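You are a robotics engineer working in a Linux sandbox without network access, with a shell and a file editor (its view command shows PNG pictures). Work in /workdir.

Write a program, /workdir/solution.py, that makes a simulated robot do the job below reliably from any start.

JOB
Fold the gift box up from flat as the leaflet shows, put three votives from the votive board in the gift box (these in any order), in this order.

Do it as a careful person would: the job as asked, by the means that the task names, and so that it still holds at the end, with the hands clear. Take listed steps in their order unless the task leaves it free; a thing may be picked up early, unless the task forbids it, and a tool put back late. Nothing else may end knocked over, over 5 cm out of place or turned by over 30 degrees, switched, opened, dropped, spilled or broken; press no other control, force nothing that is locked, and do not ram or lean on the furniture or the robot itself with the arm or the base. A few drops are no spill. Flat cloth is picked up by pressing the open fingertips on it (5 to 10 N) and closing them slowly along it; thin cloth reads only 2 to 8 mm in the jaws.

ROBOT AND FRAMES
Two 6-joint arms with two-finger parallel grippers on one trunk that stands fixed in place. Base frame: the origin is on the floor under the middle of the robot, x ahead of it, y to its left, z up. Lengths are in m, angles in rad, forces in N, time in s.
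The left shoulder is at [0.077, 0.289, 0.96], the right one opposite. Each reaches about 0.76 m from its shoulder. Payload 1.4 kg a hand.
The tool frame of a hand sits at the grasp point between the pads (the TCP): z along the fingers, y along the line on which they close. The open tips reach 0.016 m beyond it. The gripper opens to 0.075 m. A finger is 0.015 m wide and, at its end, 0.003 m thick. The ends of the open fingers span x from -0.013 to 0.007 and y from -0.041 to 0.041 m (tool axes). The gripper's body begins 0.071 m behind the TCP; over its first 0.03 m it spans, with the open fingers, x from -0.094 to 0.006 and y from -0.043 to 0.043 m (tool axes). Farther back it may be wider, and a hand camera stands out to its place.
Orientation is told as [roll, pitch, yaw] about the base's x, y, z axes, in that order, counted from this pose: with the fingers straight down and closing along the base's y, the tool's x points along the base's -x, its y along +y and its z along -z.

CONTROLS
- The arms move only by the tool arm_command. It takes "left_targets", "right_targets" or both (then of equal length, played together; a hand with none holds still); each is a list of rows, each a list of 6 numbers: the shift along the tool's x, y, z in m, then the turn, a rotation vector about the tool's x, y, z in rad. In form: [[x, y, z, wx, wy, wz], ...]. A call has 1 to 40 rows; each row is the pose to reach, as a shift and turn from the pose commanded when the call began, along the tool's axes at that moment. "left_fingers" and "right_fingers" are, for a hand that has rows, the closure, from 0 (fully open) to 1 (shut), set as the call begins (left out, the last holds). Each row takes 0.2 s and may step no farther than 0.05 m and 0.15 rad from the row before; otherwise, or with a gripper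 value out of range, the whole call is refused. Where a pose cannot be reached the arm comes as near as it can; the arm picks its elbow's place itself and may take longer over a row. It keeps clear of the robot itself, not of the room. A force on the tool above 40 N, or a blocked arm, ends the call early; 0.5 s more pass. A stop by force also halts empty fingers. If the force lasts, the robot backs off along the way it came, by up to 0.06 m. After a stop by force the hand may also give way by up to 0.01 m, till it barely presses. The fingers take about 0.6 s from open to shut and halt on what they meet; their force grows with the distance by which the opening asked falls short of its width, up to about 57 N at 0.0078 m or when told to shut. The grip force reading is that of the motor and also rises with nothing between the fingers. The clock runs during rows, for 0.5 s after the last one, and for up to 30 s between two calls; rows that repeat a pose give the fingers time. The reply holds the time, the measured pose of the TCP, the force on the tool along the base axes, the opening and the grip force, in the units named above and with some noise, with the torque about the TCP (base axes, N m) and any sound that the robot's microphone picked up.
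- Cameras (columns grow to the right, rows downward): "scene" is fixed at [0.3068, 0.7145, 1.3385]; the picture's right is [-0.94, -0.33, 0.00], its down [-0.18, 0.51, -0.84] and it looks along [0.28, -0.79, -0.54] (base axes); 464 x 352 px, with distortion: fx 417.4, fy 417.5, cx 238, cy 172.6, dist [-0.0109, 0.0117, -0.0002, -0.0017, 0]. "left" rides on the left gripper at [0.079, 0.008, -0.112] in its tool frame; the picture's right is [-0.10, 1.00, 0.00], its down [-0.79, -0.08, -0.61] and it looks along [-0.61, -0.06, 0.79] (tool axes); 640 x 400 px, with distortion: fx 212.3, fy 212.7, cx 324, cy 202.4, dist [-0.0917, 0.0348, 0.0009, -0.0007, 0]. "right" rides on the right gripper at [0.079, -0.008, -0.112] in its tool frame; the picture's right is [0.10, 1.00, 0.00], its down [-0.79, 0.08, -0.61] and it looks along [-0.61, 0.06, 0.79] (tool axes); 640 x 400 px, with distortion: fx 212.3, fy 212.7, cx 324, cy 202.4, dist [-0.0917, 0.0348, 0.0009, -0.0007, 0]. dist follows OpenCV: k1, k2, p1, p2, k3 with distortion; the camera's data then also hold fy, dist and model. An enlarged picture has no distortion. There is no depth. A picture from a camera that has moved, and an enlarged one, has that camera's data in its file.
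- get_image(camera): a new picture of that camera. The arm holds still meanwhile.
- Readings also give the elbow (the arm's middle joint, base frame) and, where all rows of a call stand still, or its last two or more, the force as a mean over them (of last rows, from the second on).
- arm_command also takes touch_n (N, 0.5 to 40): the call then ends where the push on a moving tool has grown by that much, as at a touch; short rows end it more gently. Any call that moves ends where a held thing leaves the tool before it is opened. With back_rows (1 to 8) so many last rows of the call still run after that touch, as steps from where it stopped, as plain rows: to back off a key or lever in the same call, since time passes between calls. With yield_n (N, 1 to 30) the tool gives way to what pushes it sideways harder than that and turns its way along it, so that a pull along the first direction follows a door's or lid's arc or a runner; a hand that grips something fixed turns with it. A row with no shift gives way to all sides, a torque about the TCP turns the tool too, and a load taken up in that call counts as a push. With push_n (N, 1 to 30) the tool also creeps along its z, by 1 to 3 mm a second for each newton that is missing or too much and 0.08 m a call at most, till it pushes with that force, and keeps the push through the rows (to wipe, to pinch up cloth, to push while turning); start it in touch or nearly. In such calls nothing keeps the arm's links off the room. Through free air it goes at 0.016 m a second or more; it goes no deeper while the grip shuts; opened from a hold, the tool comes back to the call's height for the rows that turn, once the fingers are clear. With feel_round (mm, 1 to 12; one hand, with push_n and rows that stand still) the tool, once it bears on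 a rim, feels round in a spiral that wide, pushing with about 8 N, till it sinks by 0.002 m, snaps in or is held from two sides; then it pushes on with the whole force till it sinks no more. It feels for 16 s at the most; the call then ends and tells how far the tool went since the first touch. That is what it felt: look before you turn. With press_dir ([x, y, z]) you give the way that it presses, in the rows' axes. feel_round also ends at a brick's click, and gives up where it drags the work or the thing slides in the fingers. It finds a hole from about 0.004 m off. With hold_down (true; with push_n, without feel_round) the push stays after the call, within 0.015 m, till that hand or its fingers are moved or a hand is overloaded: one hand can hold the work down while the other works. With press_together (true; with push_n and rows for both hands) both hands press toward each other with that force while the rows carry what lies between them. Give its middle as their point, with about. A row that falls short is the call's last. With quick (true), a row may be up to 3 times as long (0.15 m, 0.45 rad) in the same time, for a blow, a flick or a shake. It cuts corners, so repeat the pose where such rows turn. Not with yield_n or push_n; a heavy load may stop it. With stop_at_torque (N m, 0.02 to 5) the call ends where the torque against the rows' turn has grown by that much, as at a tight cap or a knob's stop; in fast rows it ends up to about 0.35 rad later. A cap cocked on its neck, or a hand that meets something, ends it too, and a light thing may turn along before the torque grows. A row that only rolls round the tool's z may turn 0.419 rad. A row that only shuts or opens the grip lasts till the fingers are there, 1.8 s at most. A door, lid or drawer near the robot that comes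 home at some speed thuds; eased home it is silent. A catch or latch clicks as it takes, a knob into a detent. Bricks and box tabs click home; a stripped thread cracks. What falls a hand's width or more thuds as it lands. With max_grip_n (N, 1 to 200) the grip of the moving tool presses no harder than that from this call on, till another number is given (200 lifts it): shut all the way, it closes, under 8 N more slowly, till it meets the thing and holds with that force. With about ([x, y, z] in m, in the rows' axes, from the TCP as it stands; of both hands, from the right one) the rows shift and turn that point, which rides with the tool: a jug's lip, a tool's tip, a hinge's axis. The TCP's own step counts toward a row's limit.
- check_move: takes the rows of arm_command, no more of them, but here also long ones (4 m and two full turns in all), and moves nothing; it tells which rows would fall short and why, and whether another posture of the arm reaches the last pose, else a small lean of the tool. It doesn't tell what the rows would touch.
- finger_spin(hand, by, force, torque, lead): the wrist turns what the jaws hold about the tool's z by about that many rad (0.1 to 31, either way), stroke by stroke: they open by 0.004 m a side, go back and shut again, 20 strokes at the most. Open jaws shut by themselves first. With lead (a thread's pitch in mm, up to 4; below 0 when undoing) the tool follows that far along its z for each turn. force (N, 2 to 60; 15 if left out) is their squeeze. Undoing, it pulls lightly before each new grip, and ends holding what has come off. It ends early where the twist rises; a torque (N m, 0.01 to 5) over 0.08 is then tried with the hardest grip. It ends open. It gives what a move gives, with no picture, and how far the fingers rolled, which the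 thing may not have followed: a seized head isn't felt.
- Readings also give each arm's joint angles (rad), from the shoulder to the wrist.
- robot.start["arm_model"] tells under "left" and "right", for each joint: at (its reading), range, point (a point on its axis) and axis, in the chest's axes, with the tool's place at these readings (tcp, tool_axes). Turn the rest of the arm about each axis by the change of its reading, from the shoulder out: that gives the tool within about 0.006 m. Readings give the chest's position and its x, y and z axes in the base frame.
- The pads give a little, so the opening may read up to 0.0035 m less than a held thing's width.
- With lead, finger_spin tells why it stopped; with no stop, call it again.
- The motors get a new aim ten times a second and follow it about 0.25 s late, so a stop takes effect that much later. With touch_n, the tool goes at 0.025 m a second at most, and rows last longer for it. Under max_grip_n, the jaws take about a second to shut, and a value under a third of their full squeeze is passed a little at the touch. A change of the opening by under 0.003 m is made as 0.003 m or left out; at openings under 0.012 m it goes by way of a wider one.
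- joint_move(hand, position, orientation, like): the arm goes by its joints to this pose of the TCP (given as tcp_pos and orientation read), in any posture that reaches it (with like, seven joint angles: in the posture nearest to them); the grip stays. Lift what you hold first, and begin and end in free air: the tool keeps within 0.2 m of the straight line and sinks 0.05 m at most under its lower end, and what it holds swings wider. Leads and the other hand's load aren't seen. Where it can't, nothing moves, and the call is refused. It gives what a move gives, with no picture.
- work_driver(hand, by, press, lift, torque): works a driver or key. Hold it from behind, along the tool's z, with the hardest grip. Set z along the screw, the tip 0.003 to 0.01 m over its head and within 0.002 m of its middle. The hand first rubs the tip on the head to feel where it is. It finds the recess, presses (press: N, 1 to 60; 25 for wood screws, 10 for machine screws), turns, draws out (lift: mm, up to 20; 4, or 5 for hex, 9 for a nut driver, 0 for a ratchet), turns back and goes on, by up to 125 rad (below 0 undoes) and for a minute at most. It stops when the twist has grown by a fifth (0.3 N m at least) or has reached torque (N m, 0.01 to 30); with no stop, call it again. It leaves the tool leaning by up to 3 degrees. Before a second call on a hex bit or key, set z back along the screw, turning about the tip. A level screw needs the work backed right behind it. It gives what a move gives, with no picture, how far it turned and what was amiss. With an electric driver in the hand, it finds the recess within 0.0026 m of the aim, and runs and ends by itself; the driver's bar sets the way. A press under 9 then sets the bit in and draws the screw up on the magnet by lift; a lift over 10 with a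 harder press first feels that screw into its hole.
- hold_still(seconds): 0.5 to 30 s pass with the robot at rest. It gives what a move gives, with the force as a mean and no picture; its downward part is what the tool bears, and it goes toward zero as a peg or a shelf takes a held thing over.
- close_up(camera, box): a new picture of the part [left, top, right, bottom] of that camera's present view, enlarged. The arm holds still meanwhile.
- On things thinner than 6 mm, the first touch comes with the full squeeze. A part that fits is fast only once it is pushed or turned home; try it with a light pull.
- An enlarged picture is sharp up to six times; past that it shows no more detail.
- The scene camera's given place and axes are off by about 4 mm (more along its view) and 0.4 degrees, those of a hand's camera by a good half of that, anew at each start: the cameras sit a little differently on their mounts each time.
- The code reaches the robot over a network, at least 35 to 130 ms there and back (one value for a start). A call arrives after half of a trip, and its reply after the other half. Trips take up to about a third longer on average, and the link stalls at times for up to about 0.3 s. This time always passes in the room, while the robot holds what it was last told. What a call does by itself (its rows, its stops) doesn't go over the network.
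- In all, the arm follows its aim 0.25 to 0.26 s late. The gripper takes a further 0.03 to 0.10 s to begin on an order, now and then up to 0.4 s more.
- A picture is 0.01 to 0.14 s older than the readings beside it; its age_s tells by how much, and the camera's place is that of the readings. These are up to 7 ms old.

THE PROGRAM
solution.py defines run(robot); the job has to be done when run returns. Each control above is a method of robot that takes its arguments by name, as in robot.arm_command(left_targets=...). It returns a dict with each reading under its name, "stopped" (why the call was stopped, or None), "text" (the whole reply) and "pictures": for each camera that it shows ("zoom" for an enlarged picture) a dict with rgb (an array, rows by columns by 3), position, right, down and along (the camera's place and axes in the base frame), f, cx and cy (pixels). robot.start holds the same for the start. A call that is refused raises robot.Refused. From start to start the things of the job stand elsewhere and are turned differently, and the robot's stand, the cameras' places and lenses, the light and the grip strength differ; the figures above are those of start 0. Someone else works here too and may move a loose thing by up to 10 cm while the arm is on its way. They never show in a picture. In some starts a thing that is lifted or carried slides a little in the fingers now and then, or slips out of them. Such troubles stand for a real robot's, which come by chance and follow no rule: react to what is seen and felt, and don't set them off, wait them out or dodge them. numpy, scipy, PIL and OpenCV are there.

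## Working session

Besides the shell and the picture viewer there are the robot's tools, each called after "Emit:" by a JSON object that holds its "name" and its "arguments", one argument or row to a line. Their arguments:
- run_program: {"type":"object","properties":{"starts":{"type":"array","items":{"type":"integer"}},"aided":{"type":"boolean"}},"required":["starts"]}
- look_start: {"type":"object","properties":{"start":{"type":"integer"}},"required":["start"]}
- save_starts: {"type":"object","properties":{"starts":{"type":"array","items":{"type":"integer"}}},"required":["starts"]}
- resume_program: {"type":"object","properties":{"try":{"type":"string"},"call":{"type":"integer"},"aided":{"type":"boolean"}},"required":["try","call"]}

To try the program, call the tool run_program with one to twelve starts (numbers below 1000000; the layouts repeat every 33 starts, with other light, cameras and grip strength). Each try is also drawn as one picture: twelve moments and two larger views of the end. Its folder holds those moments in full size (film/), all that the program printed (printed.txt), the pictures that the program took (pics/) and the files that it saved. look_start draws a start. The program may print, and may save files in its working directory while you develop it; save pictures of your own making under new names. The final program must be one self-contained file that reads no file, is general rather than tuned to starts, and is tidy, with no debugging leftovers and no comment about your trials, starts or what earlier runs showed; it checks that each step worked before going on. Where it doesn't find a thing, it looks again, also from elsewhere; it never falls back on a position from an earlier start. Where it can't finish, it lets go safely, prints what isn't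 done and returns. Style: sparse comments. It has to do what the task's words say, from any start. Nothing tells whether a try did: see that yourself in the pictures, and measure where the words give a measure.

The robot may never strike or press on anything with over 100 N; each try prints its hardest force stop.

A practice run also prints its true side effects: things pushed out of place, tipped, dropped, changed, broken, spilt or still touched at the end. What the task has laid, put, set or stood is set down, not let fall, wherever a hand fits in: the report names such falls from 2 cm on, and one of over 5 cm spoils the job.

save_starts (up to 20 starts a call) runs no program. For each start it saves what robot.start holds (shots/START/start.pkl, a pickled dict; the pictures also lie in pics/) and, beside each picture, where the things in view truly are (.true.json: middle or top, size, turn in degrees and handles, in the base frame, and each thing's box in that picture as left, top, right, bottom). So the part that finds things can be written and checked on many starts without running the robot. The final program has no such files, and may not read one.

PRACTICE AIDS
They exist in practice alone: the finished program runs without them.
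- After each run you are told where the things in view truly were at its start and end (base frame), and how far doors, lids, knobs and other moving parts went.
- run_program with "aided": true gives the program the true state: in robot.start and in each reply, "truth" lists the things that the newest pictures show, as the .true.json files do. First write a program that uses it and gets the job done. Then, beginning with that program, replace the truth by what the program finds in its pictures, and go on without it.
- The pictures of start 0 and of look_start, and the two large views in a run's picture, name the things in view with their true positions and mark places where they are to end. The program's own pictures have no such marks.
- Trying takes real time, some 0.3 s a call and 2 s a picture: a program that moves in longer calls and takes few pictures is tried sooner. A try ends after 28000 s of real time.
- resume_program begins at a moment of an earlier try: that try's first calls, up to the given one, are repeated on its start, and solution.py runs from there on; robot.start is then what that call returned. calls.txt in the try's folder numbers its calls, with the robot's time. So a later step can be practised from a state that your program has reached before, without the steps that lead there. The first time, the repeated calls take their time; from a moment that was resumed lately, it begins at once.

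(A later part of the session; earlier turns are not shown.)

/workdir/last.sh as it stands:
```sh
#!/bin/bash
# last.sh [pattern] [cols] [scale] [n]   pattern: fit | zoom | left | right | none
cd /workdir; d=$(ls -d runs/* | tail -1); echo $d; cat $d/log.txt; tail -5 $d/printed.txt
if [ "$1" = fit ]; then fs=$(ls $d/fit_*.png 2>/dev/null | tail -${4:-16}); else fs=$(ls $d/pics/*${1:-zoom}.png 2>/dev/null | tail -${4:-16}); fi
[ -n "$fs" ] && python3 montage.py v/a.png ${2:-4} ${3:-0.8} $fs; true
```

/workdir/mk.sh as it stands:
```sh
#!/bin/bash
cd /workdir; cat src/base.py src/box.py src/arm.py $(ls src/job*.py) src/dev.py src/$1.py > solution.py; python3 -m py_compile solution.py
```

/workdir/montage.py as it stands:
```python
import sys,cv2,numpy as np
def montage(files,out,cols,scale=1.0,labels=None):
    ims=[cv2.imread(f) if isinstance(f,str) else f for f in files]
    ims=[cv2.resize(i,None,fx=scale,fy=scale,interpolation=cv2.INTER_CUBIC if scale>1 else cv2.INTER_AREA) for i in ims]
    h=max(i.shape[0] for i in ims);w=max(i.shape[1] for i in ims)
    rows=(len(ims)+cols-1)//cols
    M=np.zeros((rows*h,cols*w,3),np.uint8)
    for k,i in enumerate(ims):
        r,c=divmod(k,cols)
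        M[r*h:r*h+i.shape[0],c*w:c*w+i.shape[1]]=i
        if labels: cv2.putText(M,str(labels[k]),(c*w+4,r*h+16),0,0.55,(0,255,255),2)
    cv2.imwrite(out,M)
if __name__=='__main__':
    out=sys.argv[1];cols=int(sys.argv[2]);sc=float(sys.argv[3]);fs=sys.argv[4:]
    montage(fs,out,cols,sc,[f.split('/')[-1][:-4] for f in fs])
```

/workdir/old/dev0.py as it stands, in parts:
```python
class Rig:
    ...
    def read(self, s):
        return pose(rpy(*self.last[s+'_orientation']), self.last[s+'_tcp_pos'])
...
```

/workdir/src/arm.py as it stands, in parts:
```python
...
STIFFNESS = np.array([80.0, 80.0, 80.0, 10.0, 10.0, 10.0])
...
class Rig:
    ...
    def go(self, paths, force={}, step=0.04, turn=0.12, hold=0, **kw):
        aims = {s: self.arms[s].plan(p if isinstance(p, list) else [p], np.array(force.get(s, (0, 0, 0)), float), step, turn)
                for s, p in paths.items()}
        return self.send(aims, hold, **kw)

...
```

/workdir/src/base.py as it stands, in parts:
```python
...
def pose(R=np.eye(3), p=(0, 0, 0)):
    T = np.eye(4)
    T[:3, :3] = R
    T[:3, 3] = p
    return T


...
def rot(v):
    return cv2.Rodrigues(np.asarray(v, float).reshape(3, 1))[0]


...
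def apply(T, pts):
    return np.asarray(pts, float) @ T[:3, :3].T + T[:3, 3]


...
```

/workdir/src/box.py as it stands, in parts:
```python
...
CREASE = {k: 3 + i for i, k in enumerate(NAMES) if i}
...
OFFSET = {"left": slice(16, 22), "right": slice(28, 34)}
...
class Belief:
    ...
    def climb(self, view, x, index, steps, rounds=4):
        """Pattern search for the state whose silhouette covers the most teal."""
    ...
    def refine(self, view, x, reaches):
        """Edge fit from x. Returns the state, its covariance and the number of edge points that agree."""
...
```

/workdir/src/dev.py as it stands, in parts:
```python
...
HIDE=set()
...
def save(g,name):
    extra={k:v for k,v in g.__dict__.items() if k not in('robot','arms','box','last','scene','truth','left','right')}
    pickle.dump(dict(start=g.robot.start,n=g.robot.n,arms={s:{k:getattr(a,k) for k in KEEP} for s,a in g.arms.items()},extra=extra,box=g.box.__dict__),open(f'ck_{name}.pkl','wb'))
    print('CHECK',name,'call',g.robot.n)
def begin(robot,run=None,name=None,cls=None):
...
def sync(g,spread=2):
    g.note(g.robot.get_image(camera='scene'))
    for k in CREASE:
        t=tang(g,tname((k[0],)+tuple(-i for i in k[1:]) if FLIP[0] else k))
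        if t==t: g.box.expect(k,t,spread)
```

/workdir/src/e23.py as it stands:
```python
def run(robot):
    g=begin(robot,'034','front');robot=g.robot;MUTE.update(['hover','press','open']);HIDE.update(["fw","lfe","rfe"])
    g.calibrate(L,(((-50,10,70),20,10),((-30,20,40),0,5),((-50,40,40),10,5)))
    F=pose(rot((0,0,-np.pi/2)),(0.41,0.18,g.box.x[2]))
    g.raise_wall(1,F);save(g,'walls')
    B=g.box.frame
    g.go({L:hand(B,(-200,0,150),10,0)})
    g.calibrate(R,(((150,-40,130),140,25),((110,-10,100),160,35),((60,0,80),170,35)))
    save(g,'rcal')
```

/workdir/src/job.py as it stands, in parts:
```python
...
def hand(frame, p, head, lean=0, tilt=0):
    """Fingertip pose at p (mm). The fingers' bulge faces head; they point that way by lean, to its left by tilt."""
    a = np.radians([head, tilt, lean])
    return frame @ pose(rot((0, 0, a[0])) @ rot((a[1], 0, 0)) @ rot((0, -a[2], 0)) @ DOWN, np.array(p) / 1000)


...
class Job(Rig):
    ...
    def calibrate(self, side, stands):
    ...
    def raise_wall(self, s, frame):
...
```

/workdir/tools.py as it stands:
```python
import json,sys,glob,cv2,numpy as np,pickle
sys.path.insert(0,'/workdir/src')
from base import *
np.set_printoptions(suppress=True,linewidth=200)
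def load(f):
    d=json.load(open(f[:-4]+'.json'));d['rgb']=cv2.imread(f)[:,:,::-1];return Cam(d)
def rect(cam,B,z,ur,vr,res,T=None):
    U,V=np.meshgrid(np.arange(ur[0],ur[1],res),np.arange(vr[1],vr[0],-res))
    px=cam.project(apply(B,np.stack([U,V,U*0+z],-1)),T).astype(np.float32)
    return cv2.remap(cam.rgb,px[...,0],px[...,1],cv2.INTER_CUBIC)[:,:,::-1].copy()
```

```bash
cd /workdir && cat src/arm.py src/job.py src/dev.py e23.py
```

```text
FRICTION = np.radians([0.27, 0.9, 0.68, 0.7, 0.8, 0.65])
STIFFNESS = np.array([80.0, 80.0, 80.0, 10.0, 10.0, 10.0])
TIP = np.array([0.0, 0.0, 0.016])
WIDE = 75.0


class Arm:
    """One arm. Poses are those of the fingertips' middle, corrected for the joints' offsets."""

    def __init__(self, side, start):
        self.side = side
        self.chain = Chain(start["arm_model"][side], np.array(start["chest position"]))
        self.offset = np.zeros(6)
        self.note(start)
        self.rest()
        self.way = np.zeros(6)
        self.camera = inv(self.read) @ Cam(start["pictures"][side]).T

    def note(self, r):
        s = self.side
        self.read = pose(rpy(*r[s + "_orientation"]), r[s + "_tcp_pos"])
        self.q = self.chain.solve(self.read, np.array(r[s + "_joint angles"])[self.chain.keep], -0.1)[0]
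        self.force = np.array(r[s + "_wrist_force"])
        self.opening = r[s + "_opening"] * 1000

    def rest(self):
        self.sent, self.aim, self.goal = self.read.copy(), self.q.copy(), self.q.copy()

    def tip_at(self, q):
        return self.chain.forward(q + self.offset)[0] @ pose(p=TIP)

    @property
    def tip(self):
        return self.tip_at(self.q)

    def joints_for(self, T, q):
        q, e = self.chain.solve(T @ pose(p=-TIP), q + self.offset, 0.08)
        return q - self.offset, e

    def can(self, *poses):
        q = self.goal
        for T in poses:
            q, e = self.joints_for(T, q)
            if e > 5e-4 or q[2] < 0.5:
                return False
        return True

    def load(self, q, force):
        T, axes, points = self.chain.forward(q + self.offset)
        at = TIP + (force[3:] if len(force) > 3 else 0)
        return np.cross(axes, apply(T, at) - points) @ force[:3] / STIFFNESS

    def plan(self, path, force, step, turn):
        """Joint aims for rows through the poses of path; force is what the tip is to exert."""
        A, q, aims = self.tip_at(self.goal), self.goal, []
        mark = q.copy()
        for B in path:
            n = int(np.ceil(max(np.linalg.norm(B[:3, 3] - A[:3, 3]) / step,
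                                np.linalg.norm(rotvec(A[:3, :3].T @ B[:3, :3])) / turn, 1e-6)))
            for i in range(n):
                q, e = self.joints_for(between(A, B, (i + 1) / n), q)
                if e > 0.003 and i == n - 1: print('REACH', self.side, round(e, 4), np.degrees(q).round())  #DEV
                moved = np.abs(q - mark) > 0.002
                self.way = np.where(moved, np.sign(q - mark), self.way)
                mark = np.where(moved, q, mark)
                aims.append(q + FRICTION * self.way + self.load(q, force))
            A = B
        self.goal = q
        return aims


class Rig:
    def __init__(self, robot):
        self.robot = robot
        self.arms = {s: Arm(s, robot.start) for s in SIDES}
        self.box = Belief()
        self.note(robot.start)

    def note(self, r):
        if "left_tcp_pos" in r:
            self.last = r
            for a in self.arms.values():
                a.note(r)
        if 'truth' in r: self.truth = r['truth']  #DEV
        return r

    def send(self, aims, hold=0, fingers={}, **options):
        n = max(len(a) for a in aims.values())
        rows = {}
        for s, a in aims.items():
            arm = self.arms[s]
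            rows[s] = [arm.sent] + [arm.chain.forward(q)[0] for q in a + a[-1:] * (n - len(a))]
            arm.aim = a[-1]
        fine = {s: [] for s in aims}
        for i in range(n):
            d = [inv(rows[s][i]) @ rows[s][i + 1] for s in aims]
            k = int(max(max(np.linalg.norm(T[:3, 3]) / 0.048, np.linalg.norm(rotvec(T[:3, :3])) / 0.147) for T in d) / (3 if options.get('quick') else 1)) + 1
            for s in aims:
                fine[s] += [between(rows[s][i], rows[s][i + 1], (j + 1) / k) for j in range(k)]
        for s in aims:
            fine[s] += fine[s][-1:] * hold
        for k in range(0, len(fine[s]), 40):
            args = dict(options, **{s + "_fingers": float(np.clip(1 - v / WIDE, 0, 1)) for s, v in fingers.items()})
            for s in aims:
                rel = [inv(self.arms[s].sent) @ T for T in fine[s][k:k + 40]]
                args[s + "_targets"] = [np.r_[T[:3, 3], rotvec(T[:3, :3])].tolist() for T in rel]
            r = self.note(self.robot.arm_command(**args))
            for s in aims:
                self.arms[s].sent = fine[s][k:k + 40][-1]
            for line in r['text'].split('\n'):  #DEV
                if not line.startswith(('left_','right_','time','chest','stops so')) and 'joints allow' not in line: print('  TEXT',line[:300])  #DEV
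            if "out of reach" in r["text"]:
                raise RuntimeError("short")
            if r["stopped"]:
                for s in aims:
                    self.arms[s].rest()
                break
        return r

    def go(self, paths, force={}, step=0.04, turn=0.12, hold=0, **kw):
        aims = {s: self.arms[s].plan(p if isinstance(p, list) else [p], np.array(force.get(s, (0, 0, 0)), float), step, turn)
                for s, p in paths.items()}
        return self.send(aims, hold, **kw)

    def settle(self, side, tol=0.0015, tries=4):
        a = self.arms[side]
        want = a.tip_at(a.goal)
        for _ in range(tries):
            if np.linalg.norm(a.tip[:3, 3] - want[:3, 3]) < tol:
                return True
            e = a.goal - a.q
            move = np.abs(e) > np.radians([0.1, 0.12, 0.12, 0.25, 0.25, 0.5])
            same = np.sign(e) == a.way
            aim = np.where(move, np.where(same, a.aim + 0.8 * e, a.q + 0.8 * e + 0.9 * FRICTION * np.sign(e)), a.aim)
            a.way = np.where(move, np.sign(e), a.way)
            self.send({side: [aim]}, 1)
        return False

    def view(self, side):
        r = self.note(self.robot.get_image(camera=side))
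        return View(Cam(r["pictures"][side]), self.arms[side])

    def look(self, side, view=None):
        """Updates the belief from a picture; returns how many outline points agree with it."""
        view, box = view or self.view(side), self.box
        box.x[PLAY] = 0
        box.forget(PLAY, 0.003)
        sigma = np.sqrt(np.diag(box.cov))
        loose = [i for i in PLACE + list(CREASE.values()) if sigma[i] > (0.008 if i < 2 else 0.1)]
        x = box.climb(view, box.x.copy(), loose, sigma[loose].clip(0, 0.3))[0] if loose else box.x.copy()
        fresh = sigma[OFFSET[side]].min() > 0.015
        x, cov, count = box.refine(view, x, (24, 14, 8, 4, 3) if fresh else (10, 6, 4, 3))
        if count >= 30:
            box.x, box.cov = x, cov
            for s, arm in self.arms.items():
                arm.offset = x[OFFSET[s]] + x[PLAY] * (s == side)
        dev_look(self, view, x, count)  #DEV
        return count


L, R = SIDES
UP = np.array([0.0, 0.0, 1.0])


def hand(frame, p, head, lean=0, tilt=0):
    """Fingertip pose at p (mm). The fingers' bulge faces head; they point that way by lean, to its left by tilt."""
    a = np.radians([head, tilt, lean])
    return frame @ pose(rot((0, 0, a[0])) @ rot((a[1], 0, 0)) @ rot((0, -a[2], 0)) @ DOWN, np.array(p) / 1000)


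def by_finger(T, finger, opening):
    """The hand's pose that puts one finger's tip (1 or -1 along the tool's y) at T."""
    return T @ pose(p=(0, -finger * opening / 2000, 0))


class Job(Rig):
    def find_blank(self):
        view, box = self.view(L), self.box
        box.x[2] = 0.74
        found = []
        for y in (0.0, 0.15, 0.3):
            for yaw in (-120, -90, -60):
                x = box.x.copy()
                x[PLACE] = 0.46, y, np.radians(yaw)
                found.append(box.climb(view, x, PLACE, (0.04, 0.04, 0.2), 2))
        box.x = max(found, key=lambda f: f[1])[0]
        box.x[3] = box.x[3] % np.pi - np.pi
        box.forget(PLACE, (0.03, 0.03, 0.11))
        self.look(L, view)
        self.calibrate(L, (((-40, -40, 170), 80, 15), ((-50, -50, 110), 20, 15), ((-20, -50, 90), 130, 15), ((-50, -40, 60), 40, 0)))

    def calibrate(self, side, stands):
        views = []
        for stand in stands:
            self.go({side: hand(self.box.frame, *stand)}, fingers={side: WIDE}, max_grip_n=200)
            views.append(self.view(side))
            self.look(side, views[-1])
        print('tips', [v.fingertips().ravel().round(1) for v in views])  #DEV
        self.box.sight_fingers(views)

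    def crease(self, name, along=0):
        """Frame on the table under a crease: x along it, y toward the box's middle."""
        _, at, axis, _ = PANELS[name]
        outward = np.cross(UP, axis)
        return self.box.frame @ pose(np.c_[-axis, -outward, UP], at * (1, 1, 0) - axis * along / 1000)

    def finger_in(self, frame, finger):
        arm = self.arms[L]
        return apply(inv(frame) @ arm.tip, (0, finger * arm.opening / 2000, 0)) * 1000

    def stroke(self, name, along, inner, lean, length, roll, squeeze, close=False):
        """One finger holds the card down inside a crease, the other takes the panel's edge; the hand rolls over."""
        arm, K = self.arms[L], self.crease(name, along)
        angle = np.radians(max(self.box.angle(*name), 0))
        edge = length * np.cos(angle)
        opening = min(WIDE - 0.5, edge + 24)
        y = min(18, opening - edge - 3.5)

        def at(y, z, tilt, opening):
            return by_finger(hand(K, (0, y, z), 90 - 90 * inner, lean, inner * tilt), inner, opening)

        def press(down, inward, share):
            return {L: np.r_[K[:3, 1] * inward - UP * down, 0, inner * (share - 0.5) * arm.opening / 1000, 0]}

        above = 14 + length * np.sin(angle)
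        self.go({L: [at(y, above + 20, 3, opening), at(y, above, 3, opening)]}, step=0.02, fingers={L: opening}, max_grip_n=200)
        self.look(L)
        K = self.crease(name, along)
        self.go({L: at(y, 8, 3, opening)}, step=0.01)
        self.settle(L, 0.001); rep(self,'hover')  #DEV
        self.go({L: at(y, -1, 3, opening)}, step=0.003)
        z = self.finger_in(K, inner)[2]
        self.go({L: at(y, z, 3, opening)}, press(28, 2, 0.85)); rep(self,'press')  #DEV
        self.go({L: at(y, z, 3, y + edge)}, press(28, 4, 0.85), fingers={L: 0}, max_grip_n=squeeze, hold=4); rep(self,'shut')  #DEV
        y = self.finger_in(K, inner)[1]
        for tilt, down in ((min(roll, 14), 28), (roll, 24)):
            self.go({L: at(y, z, -tilt, arm.opening - 1.5)}, press(down, 3.5, 1.15), turn=0.045); rep(self,'roll')  #DEV
        for _ in range(4 if close else 0):
            before = arm.opening
            self.go({L: at(self.finger_in(K, inner)[1], z, -roll, max(arm.opening - 10, 2))}, press(18, 3, 1.0), fingers={L: 0}, max_grip_n=squeeze + 8); rep(self,'close')  #DEV
            if arm.opening < 25 or arm.opening > before - 1:
                break
        shut = arm.opening
        y = self.finger_in(K, inner)[1]
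        self.go({L: at(y, z, -roll, WIDE)}, press(20, -1, 1.0), fingers={L: WIDE}, step=0.015, max_grip_n=200); rep(self,'open')  #DEV
        y = self.finger_in(K, inner)[1]
        self.go({L: at(y, z, -roll, WIDE)}, press(3, -1, 1.0))
        self.go({L: [at(y, z + 12, -roll, WIDE), at(y + 5, 75, -3, WIDE)]}, step=0.03); rep(self,'off')  #DEV
        self.box.forget(PLACE, (0.012, 0.012, 0.06))
        return shut

    def stance(self, name, inner, alongs, roll):
        """The place along a crease and the lean that leave the hand the most roll, up to the one asked."""
        while True:
            for lean in (3, 10, 18):
                for along in alongs:
                    K = self.crease(name, along)
                    poses = [by_finger(hand(K, (0, 14, 3), 90 - 90 * inner, lean, inner * t), inner, 66) for t in (3, -roll - 4)]
                    if self.arms[L].can(*poses):
                        return along, lean, roll
            roll -= 3
            if roll < 9:
                raise RuntimeError("crease out of reach")

    def grip(self, side, newtons, below):
        """Shuts the jaws where they are and waits until they stop."""
        arm = self.arms[side]
        for _ in range(4):
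            before = arm.opening
            self.send({side: [arm.aim]}, 4, {side: 0}, max_grip_n=newtons)
            if arm.opening < below or arm.opening > before - 0.5:
                break
        return arm.opening

    def overfold(self, name, along, inner, lean, length, peak, tilt):
        """Takes a half raised panel by its edge, presses it over, and brings it back upright, still held."""
        arm, K = self.arms[L], self.crease(name, along)
        angle, radius = np.radians(self.box.angle(*name) - 2), length - 8

        def at(y, z, tilt):
            return hand(K, (0, y, z), 90 - 90 * inner, lean, inner * tilt)

        def arc(degrees):
            return at(-radius * np.cos(np.radians(degrees)), 1 + radius * np.sin(np.radians(degrees)), -tilt)

        def press(down, inward):
            return {L: K[:3, 1] * inward - UP * down}

        y, z = -radius * np.cos(angle), length * np.sin(angle) - 8
        self.go({L: [at(y, z + 35, 0), at(y, z, 0)]}, fingers={L: 30}, step=0.015, max_grip_n=200)
        self.settle(L)
        self.grip(L, 20, 4); rep(self,'pinch')  #DEV
        self.go({L: arc(85)}, press(8, 3), step=0.008); rep(self,'up')  #DEV
        self.go({L: [arc(110), arc(130)]}, press(14, 5), step=0.008, fingers={L: 0}, max_grip_n=12); rep(self,'over')  #DEV
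        for down in (20, 25, 29):
            self.go({L: arc(peak)}, press(down, 4), step=0.008, fingers={L: 0}, max_grip_n=8); rep(self,'down')  #DEV
            if self.finger_in(K, -inner)[2] < 3 + radius * np.sin(np.radians(peak)):
                break
        self.go({L: [arc(125), arc(100), at(-2, radius + 3, 0)]}, press(3, 0), step=0.012, fingers={L: 0}, max_grip_n=15); rep(self,'back')  #DEV
        return inv(self.box.frame) @ at(-2, radius + 3, 0)

    def set_down(self, held, frame):
        """Slides the box, held by the hand at the box-frame pose held, to frame and lets go."""
        arm, box = self.arms[L], self.box
        self.go({L: frame @ held}, step=0.015, turn=0.06)
        self.settle(L, 0.003); rep(self,'moved')  #DEV
        T = arm.tip @ inv(held)
        box.x[PLACE] = T[0, 3], T[1, 3], np.arctan2(T[1, 0], T[0, 0])
        box.forget(PLACE, (0.01, 0.01, 0.07))
        self.go({L: arm.tip_at(arm.goal)}, fingers={L: 35}, max_grip_n=200)
        self.go({L: pose(p=(0, 0, 0.04)) @ arm.tip_at(arm.goal)})

    def take_wall(self, s, u):
        """Pinches an upright long wall near its top; returns the hand's pose in the box frame."""
        box = self.box
        v = s * (56.5 + 45 * np.cos(np.radians(box.angle("wall", s))))
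        self.go({L: [hand(box.frame, (u, v, z), 0, 3) for z in (85, 36)]}, step=0.02, fingers={L: 30}, max_grip_n=200)
        self.settle(L, 0.002)
        self.grip(L, 20, 4)
        return hand(np.eye(4), (u, s * 57.5, 36), 0, 3)

    def raise_wall(self, s, frame):
        name, box = ("wall", s), self.box
        alongs = [-s * u for u in (-40, -65, -85, 0, 40)]
        for attempt in range(10):
            angle = box.angle(*name)
            if angle > 80:
                break
            along, lean, roll = self.stance(name, -s, alongs, 15 if angle > 45 else 30)
            print('stroke', round(angle), along, lean, roll)  #DEV
            if angle > 45:
                self.set_down(self.overfold(name, along, -s, lean, 53, 150, roll), frame)
                box.expect(name, 83, 10)
                for e in (-1, 1):
                    box.expect(("ear", s, e), -8, 8)
            else:
                self.stroke(name, along, -s, lean, 53, roll, 12 if angle < 20 else 15, angle >= 33)
                box.expect(name, min(angle + 15, 60), 15)
            self.go({L: hand(box.frame, (-70, s * 20, 100), 10, 10)})
            sync(self)  #DEV
            if self.look(L) < 30 or box.x[0] < 0.345: raise RuntimeError('lost')

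np.set_printoptions(suppress=True,linewidth=200)
import builtins,os,pickle,glob
_log=open('log.txt','w')
def print(*a): builtins.print(*a,file=_log,flush=True)
def tbox(g):
    b=[t for t in g.truth if t['name']=='gift box'][0]
    y=b['yaw'] if b['yaw']<0 else b['yaw']-180
    return pose(rot([0,0,np.radians(y)]),[b['centre'][0],b['centre'][1],0.74])
HIDE=set()
def angles(g):
    if not hasattr(g,'truth'): return ''
    d={''.join(w[0] for w in t['name'].split()[2:]):t['now'] for t in g.truth if 'now' in t}
    b=[t for t in g.truth if t['name']=='gift box']
    return ' '.join(f'{k}={v:.0f}' for k,v in sorted(d.items()) if abs(v)>0.9 and k not in HIDE)+(f" box {b[0]['centre'][0]:.3f} {b[0]['centre'][1]:.3f} {b[0]['yaw']:.0f}"+(f" t{b[0]['tilt']}" if b[0]['tilt'] else '') if b else '')
def tang(g,name):
    t=[t['now'] for t in g.truth if t['name']=='gift box '+name]
    return t[0] if t else np.nan
def short(k): return k[0][0]+''.join('-+'[i>0] for i in k[1:])
def overlay(view,x,k=1):
    im=cv2.resize(view.cam.rgb[:,:,::-1],None,fx=k,fy=k,interpolation=cv2.INTER_CUBIC)
    fr=inv(view.place(x)[0])@panel_frames(x)
    for T,(_,_,_,o) in zip(fr,PANELS.values()):
        P=np.vstack([np.linspace(a,b,8) for a,b in zip(o,np.roll(o,-1,0))]);q=apply(T,P)
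        if q[:,2].min()>.02: cv2.polylines(im,[np.round(((view.cam.pixels(q)+.5)*k-.5)*8).astype(np.int32)],True,(0,255,255),1,cv2.LINE_AA,3)
    for h in view.edges(x,3)[3]: cv2.circle(im,tuple(int(v) for v in np.round((h+.5)*k-.5)),1,(0,0,255),-1)
    return im
QUIET=[False];MUTE=set()
def dev_look(g,view,x,count):
    n=g.robot.n;cv2.imwrite(f'fit_{n:04d}.png',overlay(view,x))
    sg=np.sqrt(np.diag(g.box.cov))
    if not QUIET[0]: print(f'  look#{n}',view.arm.side[0],count,f'{x[0]:.3f} {x[1]:.3f} {x[2]:.3f} {np.degrees(x[3]):.1f}',' '.join(f'{short(k)}={np.degrees(x[i]):.0f}'+(f'~{np.degrees(sg[i]):.0f}' if sg[i]>.035 else '') for k,i in CREASE.items() if abs(x[i])>.02),'| T',angles(g))
def zoom(g,p,half=60):
    cam=g.scene
    x,y=cam.project(np.array(p))
    half=half*cam.f[0]/417/np.linalg.norm(cam.T[:3,3]-p)*0.9
    w,h=half,half*0.76
    x=np.clip(x,w,cam.w-w-1);y=np.clip(y,h,cam.h-h-1)
    g.note(g.robot.close_up(camera='scene',box=[int(x-w),int(y-h),int(x+w),int(y+h)]))
def tips(g,s,w=100):
    g.note(g.robot.close_up(camera=s,box=[320-w,int(185-w*.62),320+w,int(185+w*.62)]))
def rep(g,t,s='left'):
    if t in MUTE: return
    a=g.arms[s];B=g.box.frame;T=inv(B)@a.tip;f=lambda k:' '.join(f'{v:.0f}' if i<1 and 0 else f'{v:.1f}' for i,v in enumerate(apply(T,(0,k*a.opening/2000,0))*1e3))
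    print(f'{t}: +[{f(1)}] -[{f(-1)}] al {np.degrees(np.arcsin(T[2,1])):.1f} w {a.opening:.1f} N {g.last[s+"_grip_force"]:.0f} F',(B[:3,:3].T@a.force).round().astype(int),angles(g))
class Counted:
    def __init__(s,robot,n=0): s._r=robot;s.n=n;s.start=robot.start;s.Refused=robot.Refused
    def __getattr__(s,k):
        f=getattr(s._r,k)
        def call(*a,**kw):
            s.n+=1;return f(*a,**kw)
        return call
KEEP=('offset','aim','sent','goal','way')
def save(g,name):
    extra={k:v for k,v in g.__dict__.items() if k not in('robot','arms','box','last','scene','truth','left','right')}
    pickle.dump(dict(start=g.robot.start,n=g.robot.n,arms={s:{k:getattr(a,k) for k in KEEP} for s,a in g.arms.items()},extra=extra,box=g.box.__dict__),open(f'ck_{name}.pkl','wb'))
    print('CHECK',name,'call',g.robot.n)
def begin(robot,run=None,name=None,cls=None):
    robot=Counted(robot);cls=cls or globals().get('Job',Rig)
    if run is None:
        g=cls(robot);g.scene=Cam(robot.start['pictures']['scene']);return g
    d=pickle.load(open(glob.glob(f'/workdir/runs/{run}*/ck_{name}.pkl')[0],'rb'))
    now=robot.start;robot.start=d['start'];robot.n=d['n']
    g=cls(robot);g.note(now);g.scene=Cam(robot.start['pictures']['scene']);g.box.__dict__.update(d['box']);g.__dict__.update(d['extra'])
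    for s,a in g.arms.items(): a.__dict__.update(d['arms'][s])
    return g
def tname(k):
    lr=lambda e:'left' if e<0 else 'right';fb=lambda s:'front' if s<0 else 'back'
    if k[0]=='wall': return fb(k[1])+' wall'
    if k[0]=='ear': return f'{lr(k[2])} {fb(k[1])} ear'
    return lr(k[1])+{'outer':' outer wall','top':' wall top','inner':' inner wall'}[k[0]]
FLIP=[False]
def sync(g,spread=2):
    g.note(g.robot.get_image(camera='scene'))
    for k in CREASE:
        t=tang(g,tname((k[0],)+tuple(-i for i in k[1:]) if FLIP[0] else k))
        if t==t: g.box.expect(k,t,spread)cat: e23.py: No such file or directory
```

```bash
cd /workdir && cat src/e23.py src/e22.py && ls runs | tail -8 && ls shots/12 shots/12/pics && cat reach.py | head -60
```

```text
def run(robot):
    g=begin(robot,'034','front');robot=g.robot;MUTE.update(['hover','press','open']);HIDE.update(["fw","lfe","rfe"])
    g.calibrate(L,(((-50,10,70),20,10),((-30,20,40),0,5),((-50,40,40),10,5)))
    F=pose(rot((0,0,-np.pi/2)),(0.41,0.18,g.box.x[2]))
    g.raise_wall(1,F);save(g,'walls')
    B=g.box.frame
    g.go({L:hand(B,(-200,0,150),10,0)})
    g.calibrate(R,(((150,-40,130),140,25),((110,-10,100),160,35),((60,0,80),170,35)))
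    save(g,'rcal')
def run(robot):
    g=begin(robot,'034','front');robot=g.robot;QUIET[0]=True;HIDE.update(["fw","lfe","rfe"]);MUTE.add('moved')
    g.calibrate(L,(((-50,10,70),20,10),((-30,20,40),0,5)))
    name=('wall',1);along=40;inner=-1;lean=3;y=18;tilt=3;P=26;H=3.5;N=12
    arm,K=g.arms[L],g.crease(name,along);opening=74.5
    def at(y, z, tilt, opening): return by_finger(hand(K, (0, y, z), 90 - 90 * inner, lean, inner * tilt), inner, opening)
    def press(down, inward, share): return {L: np.r_[K[:3, 1] * inward - UP * down, 0, inner * (share - 0.5) * arm.opening / 1000, 0]}
    g.go({L:[at(y,34,tilt,opening),at(y,14,tilt,opening)]},step=0.02,fingers={L:opening},max_grip_n=200);g.look(L);K=g.crease(name,along)
    g.go({L:at(y,8,tilt,opening)});g.settle(L,0.001)
    g.go({L:at(y,-1,tilt,opening)},step=0.003);z=g.finger_in(K,inner)[2]
    g.go({L:at(y,z,tilt,opening)},press(P,2,0.85))
    g.go({L:at(y,z,tilt,y+53)},press(P,4,0.85),fingers={L:0},max_grip_n=N,hold=4)
    y=g.finger_in(K,inner)[1]
    for r in (12,15,17,19,21,23,25,27):
        q=arm.plan([at(y,z,-r,arm.opening-.5)],press(P,H,1.15)[L],0.1,0.045)
        T=inv(arm.sent)@arm.chain.forward(q[-1])[0]
        c=robot.check_move(left_targets=[np.r_[T[:3,3],rotvec(T[:3,:3])].tolist()])
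        rr=g.send({L:q});rep(g,f'r{r}')
        print('   q',np.degrees(arm.q).round(1),'tau',((arm.aim-arm.q)*STIFFNESS).round(1),'|',c['text'][:150].replace('\n',' '),'|',[l for l in rr['text'].split('\n') if 'allow' in l])
        g.note(robot.close_up(camera=L,box=[330,120,430,200]))
        if arm.opening<50 or rr['stopped']: break
036_start12
037_start12
038_start12
039_start12
040_start12
041_start12
042_start12
043_start12
shots/12:
pics
start.pkl

shots/12/pics:
000_left.json
000_left.png
000_left.true.json
000_right.json
000_right.png
000_right.true.json
000_scene.json
000_scene.png
000_scene.true.json
from tools import *
st=pickle.load(open('shots/0/start.pkl','rb'))
ch={s:Chain(st['arm_model'][s],np.array(st['chest position'])) for s in SIDES}
q0={s:np.array(st[s+'_joint angles'])[ch[s].keep] for s in SIDES}
def hand(B,p,head,lean=0,side=0):
    R=rot([0,0,np.radians(head)])@rot([np.radians(side),0,0])@rot([0,-np.radians(lean),0])@DOWN
    return B@pose(R,np.array(p)/1000)
def truth(i):
    th=[]
    for c in ['scene','left','right']: th+=json.load(open(f'shots/{i}/pics/000_{c}.true.json'))['things']
    return th
def tb(i):
    b=[t for t in truth(i) if t['name']=='gift box'][0]
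    y=b['yaw'] if b['yaw']<0 else b['yaw']-180
    return pose(rot([0,0,np.radians(y)]),[b['centre'][0],b['centre'][1],0.74]),y
def ok(s,T,q=None):
    q,e=ch[s].solve(T@pose(p=(0,0,-.016)),q0[s] if q is None else q,0.08)
    return e<5e-4 and q[2]<np.radians(135),q
if __name__=='__main__':
  print(np.degrees(ch['left'].range).round())
  for i in range(33):
    B,y=tb(i);out=[]
    for lean in (0,10,20,30):
        best=(-9,0)
        for u in (-85,-40,0,40,85):
            q=None;m=-9
            for al in range(3,-43,-5):
                o,q=ok('left',hand(B,(u,-42,3),0,lean,al)@pose(p=(0,-.033,0)),q)
                if not o: break
                m=-al
            if m>best[0]: best=(m,u)
        out.append(best)
    print(i,B[:2,3].round(2),y,out)
```

View /workdir/start0/pics/000_scene.png

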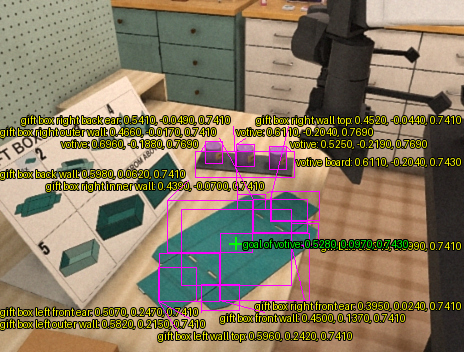

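```bash
cd /workdir && cut -c1-220 runs/043_start12/log.txt | tail -22; cut -c1-200 runs/042_start12/log.txt | tail -14
```

```text
tips [array([269.4, 176.9, 384.3, 166.6]), array([269.5, 176.6, 384.2, 166.6])]
r12: +[-37.6 101.3 12.5] -[-38.0 38.8 0.0] al 11.3 w 63.8 N 10 F [ 0  5 23] bw=19 box 0.384 0.186 -91
   q [ 16.8  37.2 109.1  24.2  89.9 -73.3] tau [ 0.5  8.1  7.   0.9 -0.7  0.5] | every row is in reach | ["left joints allow a turn about the tool's z of: [0.698, -3.491]"]
r15: +[-37.9 100.4 15.5] -[-38.3 38.8 -0.2] al 14.3 w 63.6 N 8 F [ 1  6 23] bw=23 box 0.384 0.186 -91
   q [ 17.2  35.4 113.   19.3  90.8 -73.1] tau [ 0.5  7.9  7.5  1.2 -0.8  0.6] | every row is in reach | ["left joints allow a turn about the tool's z of: [0.698, -3.491]"]
r17: +[-38.1 99.4 17.5] -[-38.4 38.5 -0.2] al 16.2 w 63.4 N 15 F [ 0  5 22] bw=26 box 0.384 0.186 -91
   q [ 17.5  34.2 115.6  16.1  91.4 -72.9] tau [ 0.6  7.9  7.6  1.4 -0.8  0.6] | every row is in reach | ["left joints allow a turn about the tool's z of: [0.698, -3.491]"]
r19: +[-38.1 98.1 19.3] -[-38.5 38.4 -0.4] al 18.3 w 62.9 N 13 F [ 1  6 22] bw=28 box 0.384 0.186 -91
   q [ 17.7  33.  118.3  12.5  91.9 -72.9] tau [ 0.6  8.   7.4  1.7 -0.8  0.6] | every row is in reach | ["left joints allow a turn about the tool's z of: [0.698, -3.491]"]
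r21: +[-38.2 97.0 21.1] -[-38.6 38.2 -0.5] al 20.2 w 62.6 N 12 F [-1  6 22] bw=30 box 0.384 0.186 -91
   q [ 18.   32.1 120.7   9.2  92.5 -72.8] tau [ 0.7  8.   7.6  1.9 -0.8  0.7] | every row is in reach | ["left joints allow a turn about the tool's z of: [0.698, -3.491]"]
r23: +[-38.3 95.8 22.8] -[-38.6 37.9 -0.6] al 22.0 w 62.4 N 10 F [ 0  6 22] bw=33 box 0.384 0.186 -91
   q [ 18.3  31.2 122.9   6.1  93.1 -72.7] tau [ 0.7  7.9  8.   2.  -0.9  0.7] | every row is in reach | ["left joints allow a turn about the tool's z of: [0.698, -3.491]"]
r25: +[-38.4 94.7 24.5] -[-38.8 37.9 -0.9] al 24.1 w 62.2 N 8 F [ 1  6 21] bw=35 box 0.384 0.186 -91
   q [ 18.6  30.4 125.4   2.5  93.7 -72.8] tau [ 0.8  8.   7.8  2.3 -0.9  0.8] | every row is in reach | ["left joints allow a turn about the tool's z of: [0.698, -3.491]"]
  TEXT stopped in row 1 (left hand): the arm was blocked (hand on something outside); the commanded pose is now the measured one
r27: +[-37.1 97.7 29.8] -[-37.1 49.4 4.2] al 27.9 w 54.7 N 0 F [0 1 1] bw=34 box 0.379 0.186 -91
   q [ 19.   29.8 127.4  -2.5  95.  -72.5] tau [0. 0. 0. 0. 0. 0.] | every row is in reach | ["left joints allow a turn about the tool's z of: [0.698, -3.491]"]
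shut: +[-39.2 104.8 -2.5] -[-38.4 40.3 0.4] al -2.5 w 64.6 N 9 F [ 0  3 26] bw=11 box 0.377 0.185 -91
roll: +[-40.0 98.6 15.2] -[-39.2 37.8 0.4] al 13.7 w 62.6 N 7 F [-1  6 25] bw=32 box 0.377 0.185 -91
  TEXT stopped in row 7 (left hand): the arm was blocked; the commanded pose is now the measured one
roll: +[-37.5 81.2 27.5] -[-37.0 39.9 4.9] al 28.6 w 47.0 N 0 F [0 1 0] bw=14 box 0.355 0.184 -91
off: +[-36.8 109.7 77.9] -[-37.5 35.4 71.9] al 4.6 w 74.6 N 0 F [ 0 -2  0] bw=14 box 0.353 0.185 -91
  look#141 l 97 0.368 0.190 0.745 -90.3 w-=85 e--=-9 e-+=-9 w+=14 | T bw=14 box 0.353 0.185 -91
stroke 14 40 3 30
  look#143 l 41 0.366 0.190 0.746 -90.4 w-=86 e--=-9 e-+=-9 w+=14 | T bw=14 box 0.353 0.185 -91
shut: +[-40.4 102.2 -2.4] -[-39.8 39.3 0.4] al -2.6 w 62.9 N 14 F [ 0  3 25] bw=14 box 0.352 0.185 -91
roll: +[-40.6 96.2 14.6] -[-40.3 37.2 0.4] al 13.6 w 60.7 N 12 F [ 0  5 25] bw=35 box 0.352 0.185 -91
  TEXT stopped in row 7 (left hand): the arm was blocked; the commanded pose is now the measured one
roll: +[-36.4 79.7 27.9] -[-36.4 38.8 5.5] al 28.8 w 46.6 N 0 F [0 1 0] bw=18 box 0.329 0.184 -92
off: +[-38.9 105.0 77.9] -[-39.1 30.6 72.4] al 4.2 w 74.6 N 0 F [ 0 -2  1] bw=16 box 0.325 0.185 -91
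  look#159 l 99 0.342 0.190 0.745 -90.5 w-=85 e--=-9 e-+=-9 w+=16 | T bw=16 box 0.325 0.185 -91
```

```bash
cd /workdir && python3 - <<'E'
import re
s=open('src/arm.py').read()
s=s.replace("""        return np.cross(axes, apply(T, at) - points) @ force[:3] / STIFFNESS
""","""        give = np.cross(axes, apply(T, at) - points) @ force[:3] / STIFFNESS
        return give / max(1, np.abs(give).max() / MOST_GIVE)
""").replace("TIP = np.array","MOST_GIVE = 0.2\nTIP = np.array")
s=s.replace(" / (3 if options.get('quick') else 1)","")
old=s[s.index("        x = box.climb(view, box.x.copy()"):s.index("        if count >= 30:")]
new="""        starts = [box.x.copy()]
        doubt = max(CREASE.values(), key=lambda i: sigma[i])
        if sigma[doubt] > 0.15:
            starts += [box.x + k * sigma[doubt] * (np.arange(len(sigma)) == doubt) for k in (-1.3, 1.3)]
        reaches = (24, 14, 8, 4, 3) if sigma[OFFSET[side]].min() > 0.015 else (10, 6, 4, 3)
        fits = [box.refine(view, box.climb(view, x, loose, sigma[loose].clip(0, 0.2))[0] if loose else x, reaches) for x in starts]
        x, cov, count = max(fits, key=lambda f: f[2])
"""
s=s.replace(old,new)
open('src/arm.py','w').write(s)
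s=open('src/job.py').read()
s=s.replace("15 if angle > 45 else 30)","15 if angle > 45 else 27)").replace("(-70, s * 20, 100), 10, 10)})\n            sync(self)  #DEV","(-70, s * 65, 80), 5, 10)})")
open('src/job.py','w').write(s)
E
cat > src/e23.py <<'E'
def run(robot):
    g=begin(robot,'034','front');robot=g.robot;MUTE.update(['hover','press','open','off','shut']);HIDE.update(["fw","lfe","rfe"])
    g.calibrate(L,(((-50,10,70),20,10),((-30,20,40),0,5),((-50,40,40),10,5)))
    F=pose(rot((0,0,-np.pi/2)),(0.41,0.18,g.box.x[2]))
    g.raise_wall(1,F);save(g,'walls')
    B=g.box.frame
    g.go({L:hand(B,(-200,0,150),10,0)})
    g.calibrate(R,(((150,-40,130),140,25),((110,-10,100),160,35),((60,0,80),170,35)))
    save(g,'rcal')
E
./mk.sh e23
```

```text
(no output)
```

Emit:
{"name": "resume_program", "arguments": {
  "try": "034",
  "call": 99,
  "aided": true
}}

```text
refused: try: one of 032_start12, 033_start12, 034_start12, 035_start12, 036_start12, 037_start12, 038_start12, 039_start12, 040_start12, 041_start12, 042_start12, 043_start12
```

```bash
cd /workdir && ./last.sh fit 3 0.6 9 | cut -c1-170
```

```text
runs/043_start12
tips [array([269.4, 176.9, 384.3, 166.6]), array([269.5, 176.6, 384.2, 166.6])]
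r12: +[-37.6 101.3 12.5] -[-38.0 38.8 0.0] al 11.3 w 63.8 N 10 F [ 0  5 23] bw=19 box 0.384 0.186 -91
   q [ 16.8  37.2 109.1  24.2  89.9 -73.3] tau [ 0.5  8.1  7.   0.9 -0.7  0.5] | every row is in reach | ["left joints allow a turn about the tool's z of: [0.698, -3.491]
r15: +[-37.9 100.4 15.5] -[-38.3 38.8 -0.2] al 14.3 w 63.6 N 8 F [ 1  6 23] bw=23 box 0.384 0.186 -91
   q [ 17.2  35.4 113.   19.3  90.8 -73.1] tau [ 0.5  7.9  7.5  1.2 -0.8  0.6] | every row is in reach | ["left joints allow a turn about the tool's z of: [0.698, -3.491]
r17: +[-38.1 99.4 17.5] -[-38.4 38.5 -0.2] al 16.2 w 63.4 N 15 F [ 0  5 22] bw=26 box 0.384 0.186 -91
   q [ 17.5  34.2 115.6  16.1  91.4 -72.9] tau [ 0.6  7.9  7.6  1.4 -0.8  0.6] | every row is in reach | ["left joints allow a turn about the tool's z of: [0.698, -3.491]
r19: +[-38.1 98.1 19.3] -[-38.5 38.4 -0.4] al 18.3 w 62.9 N 13 F [ 1  6 22] bw=28 box 0.384 0.186 -91
   q [ 17.7  33.  118.3  12.5  91.9 -72.9] tau [ 0.6  8.   7.4  1.7 -0.8  0.6] | every row is in reach | ["left joints allow a turn about the tool's z of: [0.698, -3.491]
r21: +[-38.2 97.0 21.1] -[-38.6 38.2 -0.5] al 20.2 w 62.6 N 12 F [-1  6 22] bw=30 box 0.384 0.186 -91
   q [ 18.   32.1 120.7   9.2  92.5 -72.8] tau [ 0.7  8.   7.6  1.9 -0.8  0.7] | every row is in reach | ["left joints allow a turn about the tool's z of: [0.698, -3.491]
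r23: +[-38.3 95.8 22.8] -[-38.6 37.9 -0.6] al 22.0 w 62.4 N 10 F [ 0  6 22] bw=33 box 0.384 0.186 -91
   q [ 18.3  31.2 122.9   6.1  93.1 -72.7] tau [ 0.7  7.9  8.   2.  -0.9  0.7] | every row is in reach | ["left joints allow a turn about the tool's z of: [0.698, -3.491]
r25: +[-38.4 94.7 24.5] -[-38.8 37.9 -0.9] al 24.1 w 62.2 N 8 F [ 1  6 21] bw=35 box 0.384 0.186 -91
   q [ 18.6  30.4 125.4   2.5  93.7 -72.8] tau [ 0.8  8.   7.8  2.3 -0.9  0.8] | every row is in reach | ["left joints allow a turn about the tool's z of: [0.698, -3.491]
  TEXT stopped in row 1 (left hand): the arm was blocked (hand on something outside); the commanded pose is now the measured one
r27: +[-37.1 97.7 29.8] -[-37.1 49.4 4.2] al 27.9 w 54.7 N 0 F [0 1 1] bw=34 box 0.379 0.186 -91
   q [ 19.   29.8 127.4  -2.5  95.  -72.5] tau [0. 0. 0. 0. 0. 0.] | every row is in reach | ["left joints allow a turn about the tool's z of: [0.698, -3.491]"]
```

Emit:
{"name": "resume_program", "arguments": {
  "try": "034_start12",
  "call": 99,
  "aided": true
}}

```text
start 12: the program crashed; ended at 221 s after 74 calls; force stops 0; side effects: none; picture: runs/044_start12/film.png
truly, at the start (base frame, m): gift box middle [0.442, 0.194, 0.741], turned -88.0 degrees; votive middle [0.404, -0.104, 0.769], turned -88.0 degrees; gift box inside top [0.446, 0.194, 0.743], turned -88.0 degrees; votive middle [0.578, -0.098, 0.769], turned -88.0 degrees; votive middle [0.491, -0.101, 0.769], turned -88.0 degrees; gift box front wall middle [0.359, 0.191, 0.741], turned to -0.0 degrees (shut 90.0, open 0.0); gift box right front ear middle [0.365, 0.066, 0.741], turned to -0.0 degrees (shut 90.0, open 0.0); gift box left front ear middle [0.355, 0.315, 0.741], turned to -0.0 degrees (shut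 90.0, open 0.0); gift box right outer wall middle [0.447, 0.064, 0.741], turned to 0.0 degrees (shut 90.0, open 0.0); gift box right wall top middle [0.449, 0.034, 0.741], turned to -0.0 degrees (shut 90.0, open 0.0); gift box left outer wall middle [0.436, 0.324, 0.741], turned to 0.0 degrees (shut 90.0, open 0.0); gift box right inner wall middle [0.45, 0.005, 0.741], turned to -0.0 degrees (shut 90.0, open 0.0); gift box left wall top middle [0.435, 0.354, 0.741], turned to -0.0 degrees (shut 90.0, open 0.0); gift box back wall middle [0.525, 0.198, 0.741], turned to -0.0 degrees (shut 90.0, open 0.0); gift box left inner wall middle [0.434, 0.383, 0.741], turned to -0.0 degrees (shut 90.0, open 0.0); gift box right back ear middle [0.529, 0.073, 0.741], turned to -0.0 degrees (shut 90.0, open 0.0)
truly, at the end (base frame, m): gift box middle [0.313, 0.185, 0.741], turned -91.0 degrees; votive middle [0.404, -0.104, 0.769], turned -88.0 degrees; gift box inside top [0.317, 0.185, 0.743], turned -91.0 degrees; votive middle [0.578, -0.098, 0.769], turned -88.0 degrees; votive middle [0.491, -0.101, 0.769], turned -88.0 degrees; gift box left back ear middle [0.395, 0.308, 0.751], turned to 0.0 degrees (shut 90.0, open 0.0); gift box back wall middle [0.395, 0.184, 0.751], turned to 21.9 degrees (shut 90.0, open 0.0); gift box left outer wall middle [0.315, 0.315, 0.742], turned to 0.0 degrees (shut 90.0, open 0.0); gift box left wall top middle [0.315, 0.344, 0.742], turned to -0.0 degrees (shut 90.0, open 0.0); gift box left inner wall middle [0.316, 0.374, 0.742], turned to -0.0 degrees (shut 90.0, open 0.0); gift box left front ear middle [0.251, 0.31, 0.766], turned to -9.0 degrees (shut 90.0, open 0.0); gift box front wall middle [0.253, 0.185, 0.768], turned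 to 82.0 degrees (shut 90.0, open 0.0); gift box right back ear middle [0.392, 0.059, 0.751], turned to 0.0 degrees (shut 90.0, open 0.0); gift box right outer wall middle [0.312, 0.055, 0.742], turned to 0.3 degrees (shut 90.0, open 0.0); gift box right front ear middle [0.248, 0.061, 0.766], turned to -9.0 degrees (shut 90.0, open 0.0); gift box right wall top middle [0.311, 0.025, 0.742], turned to 0.1 degrees (shut 90.0, open 0.0)
truly, parts that move: gift box front wall turns from 90 (shut) to 0 (open) degrees: -0 at the start, -0 to 83 on the way, 82 at the end; gift box right front ear turns from 90 (shut) to 0 (open) degrees: -0 at the start, -9 to -0 on the way, -9 at the end; gift box left front ear turns from 90 (shut) to 0 (open) degrees: -0 at the start, -9 to -0 on the way, -9 at the end; gift box right outer wall turns from 90 (shut) to 0 (open) degrees: 0 at the start, 0 to 0.3 on the way, 0.3 at the end; gift box right wall top turns from 90 (shut) to 0 (open) degrees: -0 at the start, -0 to 0.1 on the way, 0.1 at the end; gift box left outer wall turns from 90 (shut) to 0 (open) degrees: 0 at the start, 0 to 0.1 on the way, 0 at the end; gift box right inner wall turns from 90 (shut) to 0 (open) degrees: -0 at the start, -0 to -0 on the way, -0 at the end; gift box left wall top turns from 90 (shut) to 0 (open) degrees: -0 at the start, -0 to -0 on the way, -0 at the end
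Traceback (most recent call last):
  File "solution.py", line 802, in run
    g.raise_wall(1,F);save(g,'walls')
    ~~~~~~~~~~~~^^^^^
  File "solution.py", line 720, in raise_wall
    if self.look(L) < 30 or box.x[0] < 0.345: raise RuntimeError('lost')
                                              ^^^^^^^^^^^^^^^^^^^^^^^^^^
RuntimeError: lost
```

```bash
cd /workdir; ./last.sh fit 3 0.6 9 | cut -c1-170
```

```text
runs/044_start12
  look#101 l 96 0.394 0.188 0.744 -89.9 w-=87 e--=-8 e-+=-8~8 | T bw=1 box 0.382 0.186 -91
  look#103 l 63 0.394 0.188 0.744 -89.9 w-=87 e--=-8 e-+=-8~8 | T bw=1 box 0.382 0.186 -91
  look#105 l 73 0.394 0.188 0.744 -90.0 w-=87 e--=-8 e-+=-8~8 | T bw=1 box 0.382 0.186 -91
tips [array([269.4, 176.9, 384.2, 166.6]), array([269.6, 176.6, 384.2, 166.6]), array([269.6, 176.9, 384.2, 166.6])]
stroke 0 40 3 27
  look#107 l 68 0.393 0.188 0.744 -90.2 w-=87 e--=-9 e-+=-8~8 | T bw=1 box 0.382 0.186 -91
roll: +[-39.3 100.6 15.2] -[-38.5 37.4 -0.1] al 13.6 w 65.0 N 11 F [-1  5 26] bw=23 box 0.384 0.186 -91
roll: +[-38.7 87.1 23.2] -[-38.4 38.5 -0.3] al 25.8 w 54.0 N 0 F [ 1  5 15] bw=10 box 0.382 0.185 -91
  look#122 l 99 0.392 0.188 0.744 -90.2 w-=87 e--=-8 e-+=-8~8 w+=10~2 | T bw=10 box 0.380 0.185 -91
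stroke 10 40 3 27
  look#124 l 44 0.391 0.188 0.744 -90.2 w-=87 e--=-9 e-+=-8~8 w+=9~2 | T bw=10 box 0.380 0.185 -91
roll: +[-39.9 99.3 14.7] -[-38.7 38.5 -0.4] al 14.0 w 62.6 N 11 F [ 1  5 26] bw=32 box 0.383 0.185 -91
  TEXT stopped in row 6 (left hand): the arm was blocked; the commanded pose is now the measured one
roll: +[-37.6 88.5 26.1] -[-36.7 46.7 4.6] al 27.3 w 47.0 N 0 F [0 0 1] bw=18 box 0.366 0.184 -91
  look#139 l 93 0.378 0.187 0.744 -89.6 w-=87 e--=-8 e-+=-8~8 w+=17~2 | T bw=17 box 0.366 0.184 -91
stroke 17 40 3 27
  look#141 l 26 0.377 0.187 0.745 -89.6 w-=87 e--=-8 e-+=-8~8 w+=16~2 | T bw=17 box 0.366 0.184 -91
roll: +[-39.0 94.6 14.6] -[-38.8 36.3 0.6] al 13.4 w 60.0 N 9 F [ 0  4 25] bw=39 box 0.366 0.184 -91
roll: +[-37.5 79.2 22.1] -[-37.5 34.3 0.8] al 25.4 w 49.7 N 5 F [ 0  5 15] bw=48 box 0.352 0.184 -91
  look#156 l 103 0.359 0.187 0.744 -90.1 w-=87 e--=-8 e-+=-8~8 w+=21 | T bw=20 box 0.346 0.184 -91
stroke 21 40 3 27
  look#158 l 42 0.358 0.187 0.745 -90.2 w-=87 e--=-8 e-+=-8~8 w+=21 | T bw=20 box 0.346 0.184 -91
roll: +[-39.8 93.6 14.6] -[-39.8 35.8 0.5] al 13.8 w 59.5 N 10 F [-1  5 24] bw=42 box 0.345 0.184 -91
roll: +[-38.0 71.5 20.1] -[-38.0 28.7 0.8] al 24.3 w 47.0 N 8 F [ 2  6 14] bw=49 box 0.322 0.183 -92
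  look#173 l 93 0.327 0.187 0.744 -89.7 w-=87 e--=-8 e-+=-8~8 w+=23 | T bw=22 box 0.313 0.185 -91
    ~~~~~~~~~~~~^^^^^
  File "solution.py", line 720, in raise_wall
    if self.look(L) < 30 or box.x[0] < 0.345: raise RuntimeError('lost')
                                              ^^^^^^^^^^^^^^^^^^^^^^^^^^
RuntimeError: lost
```

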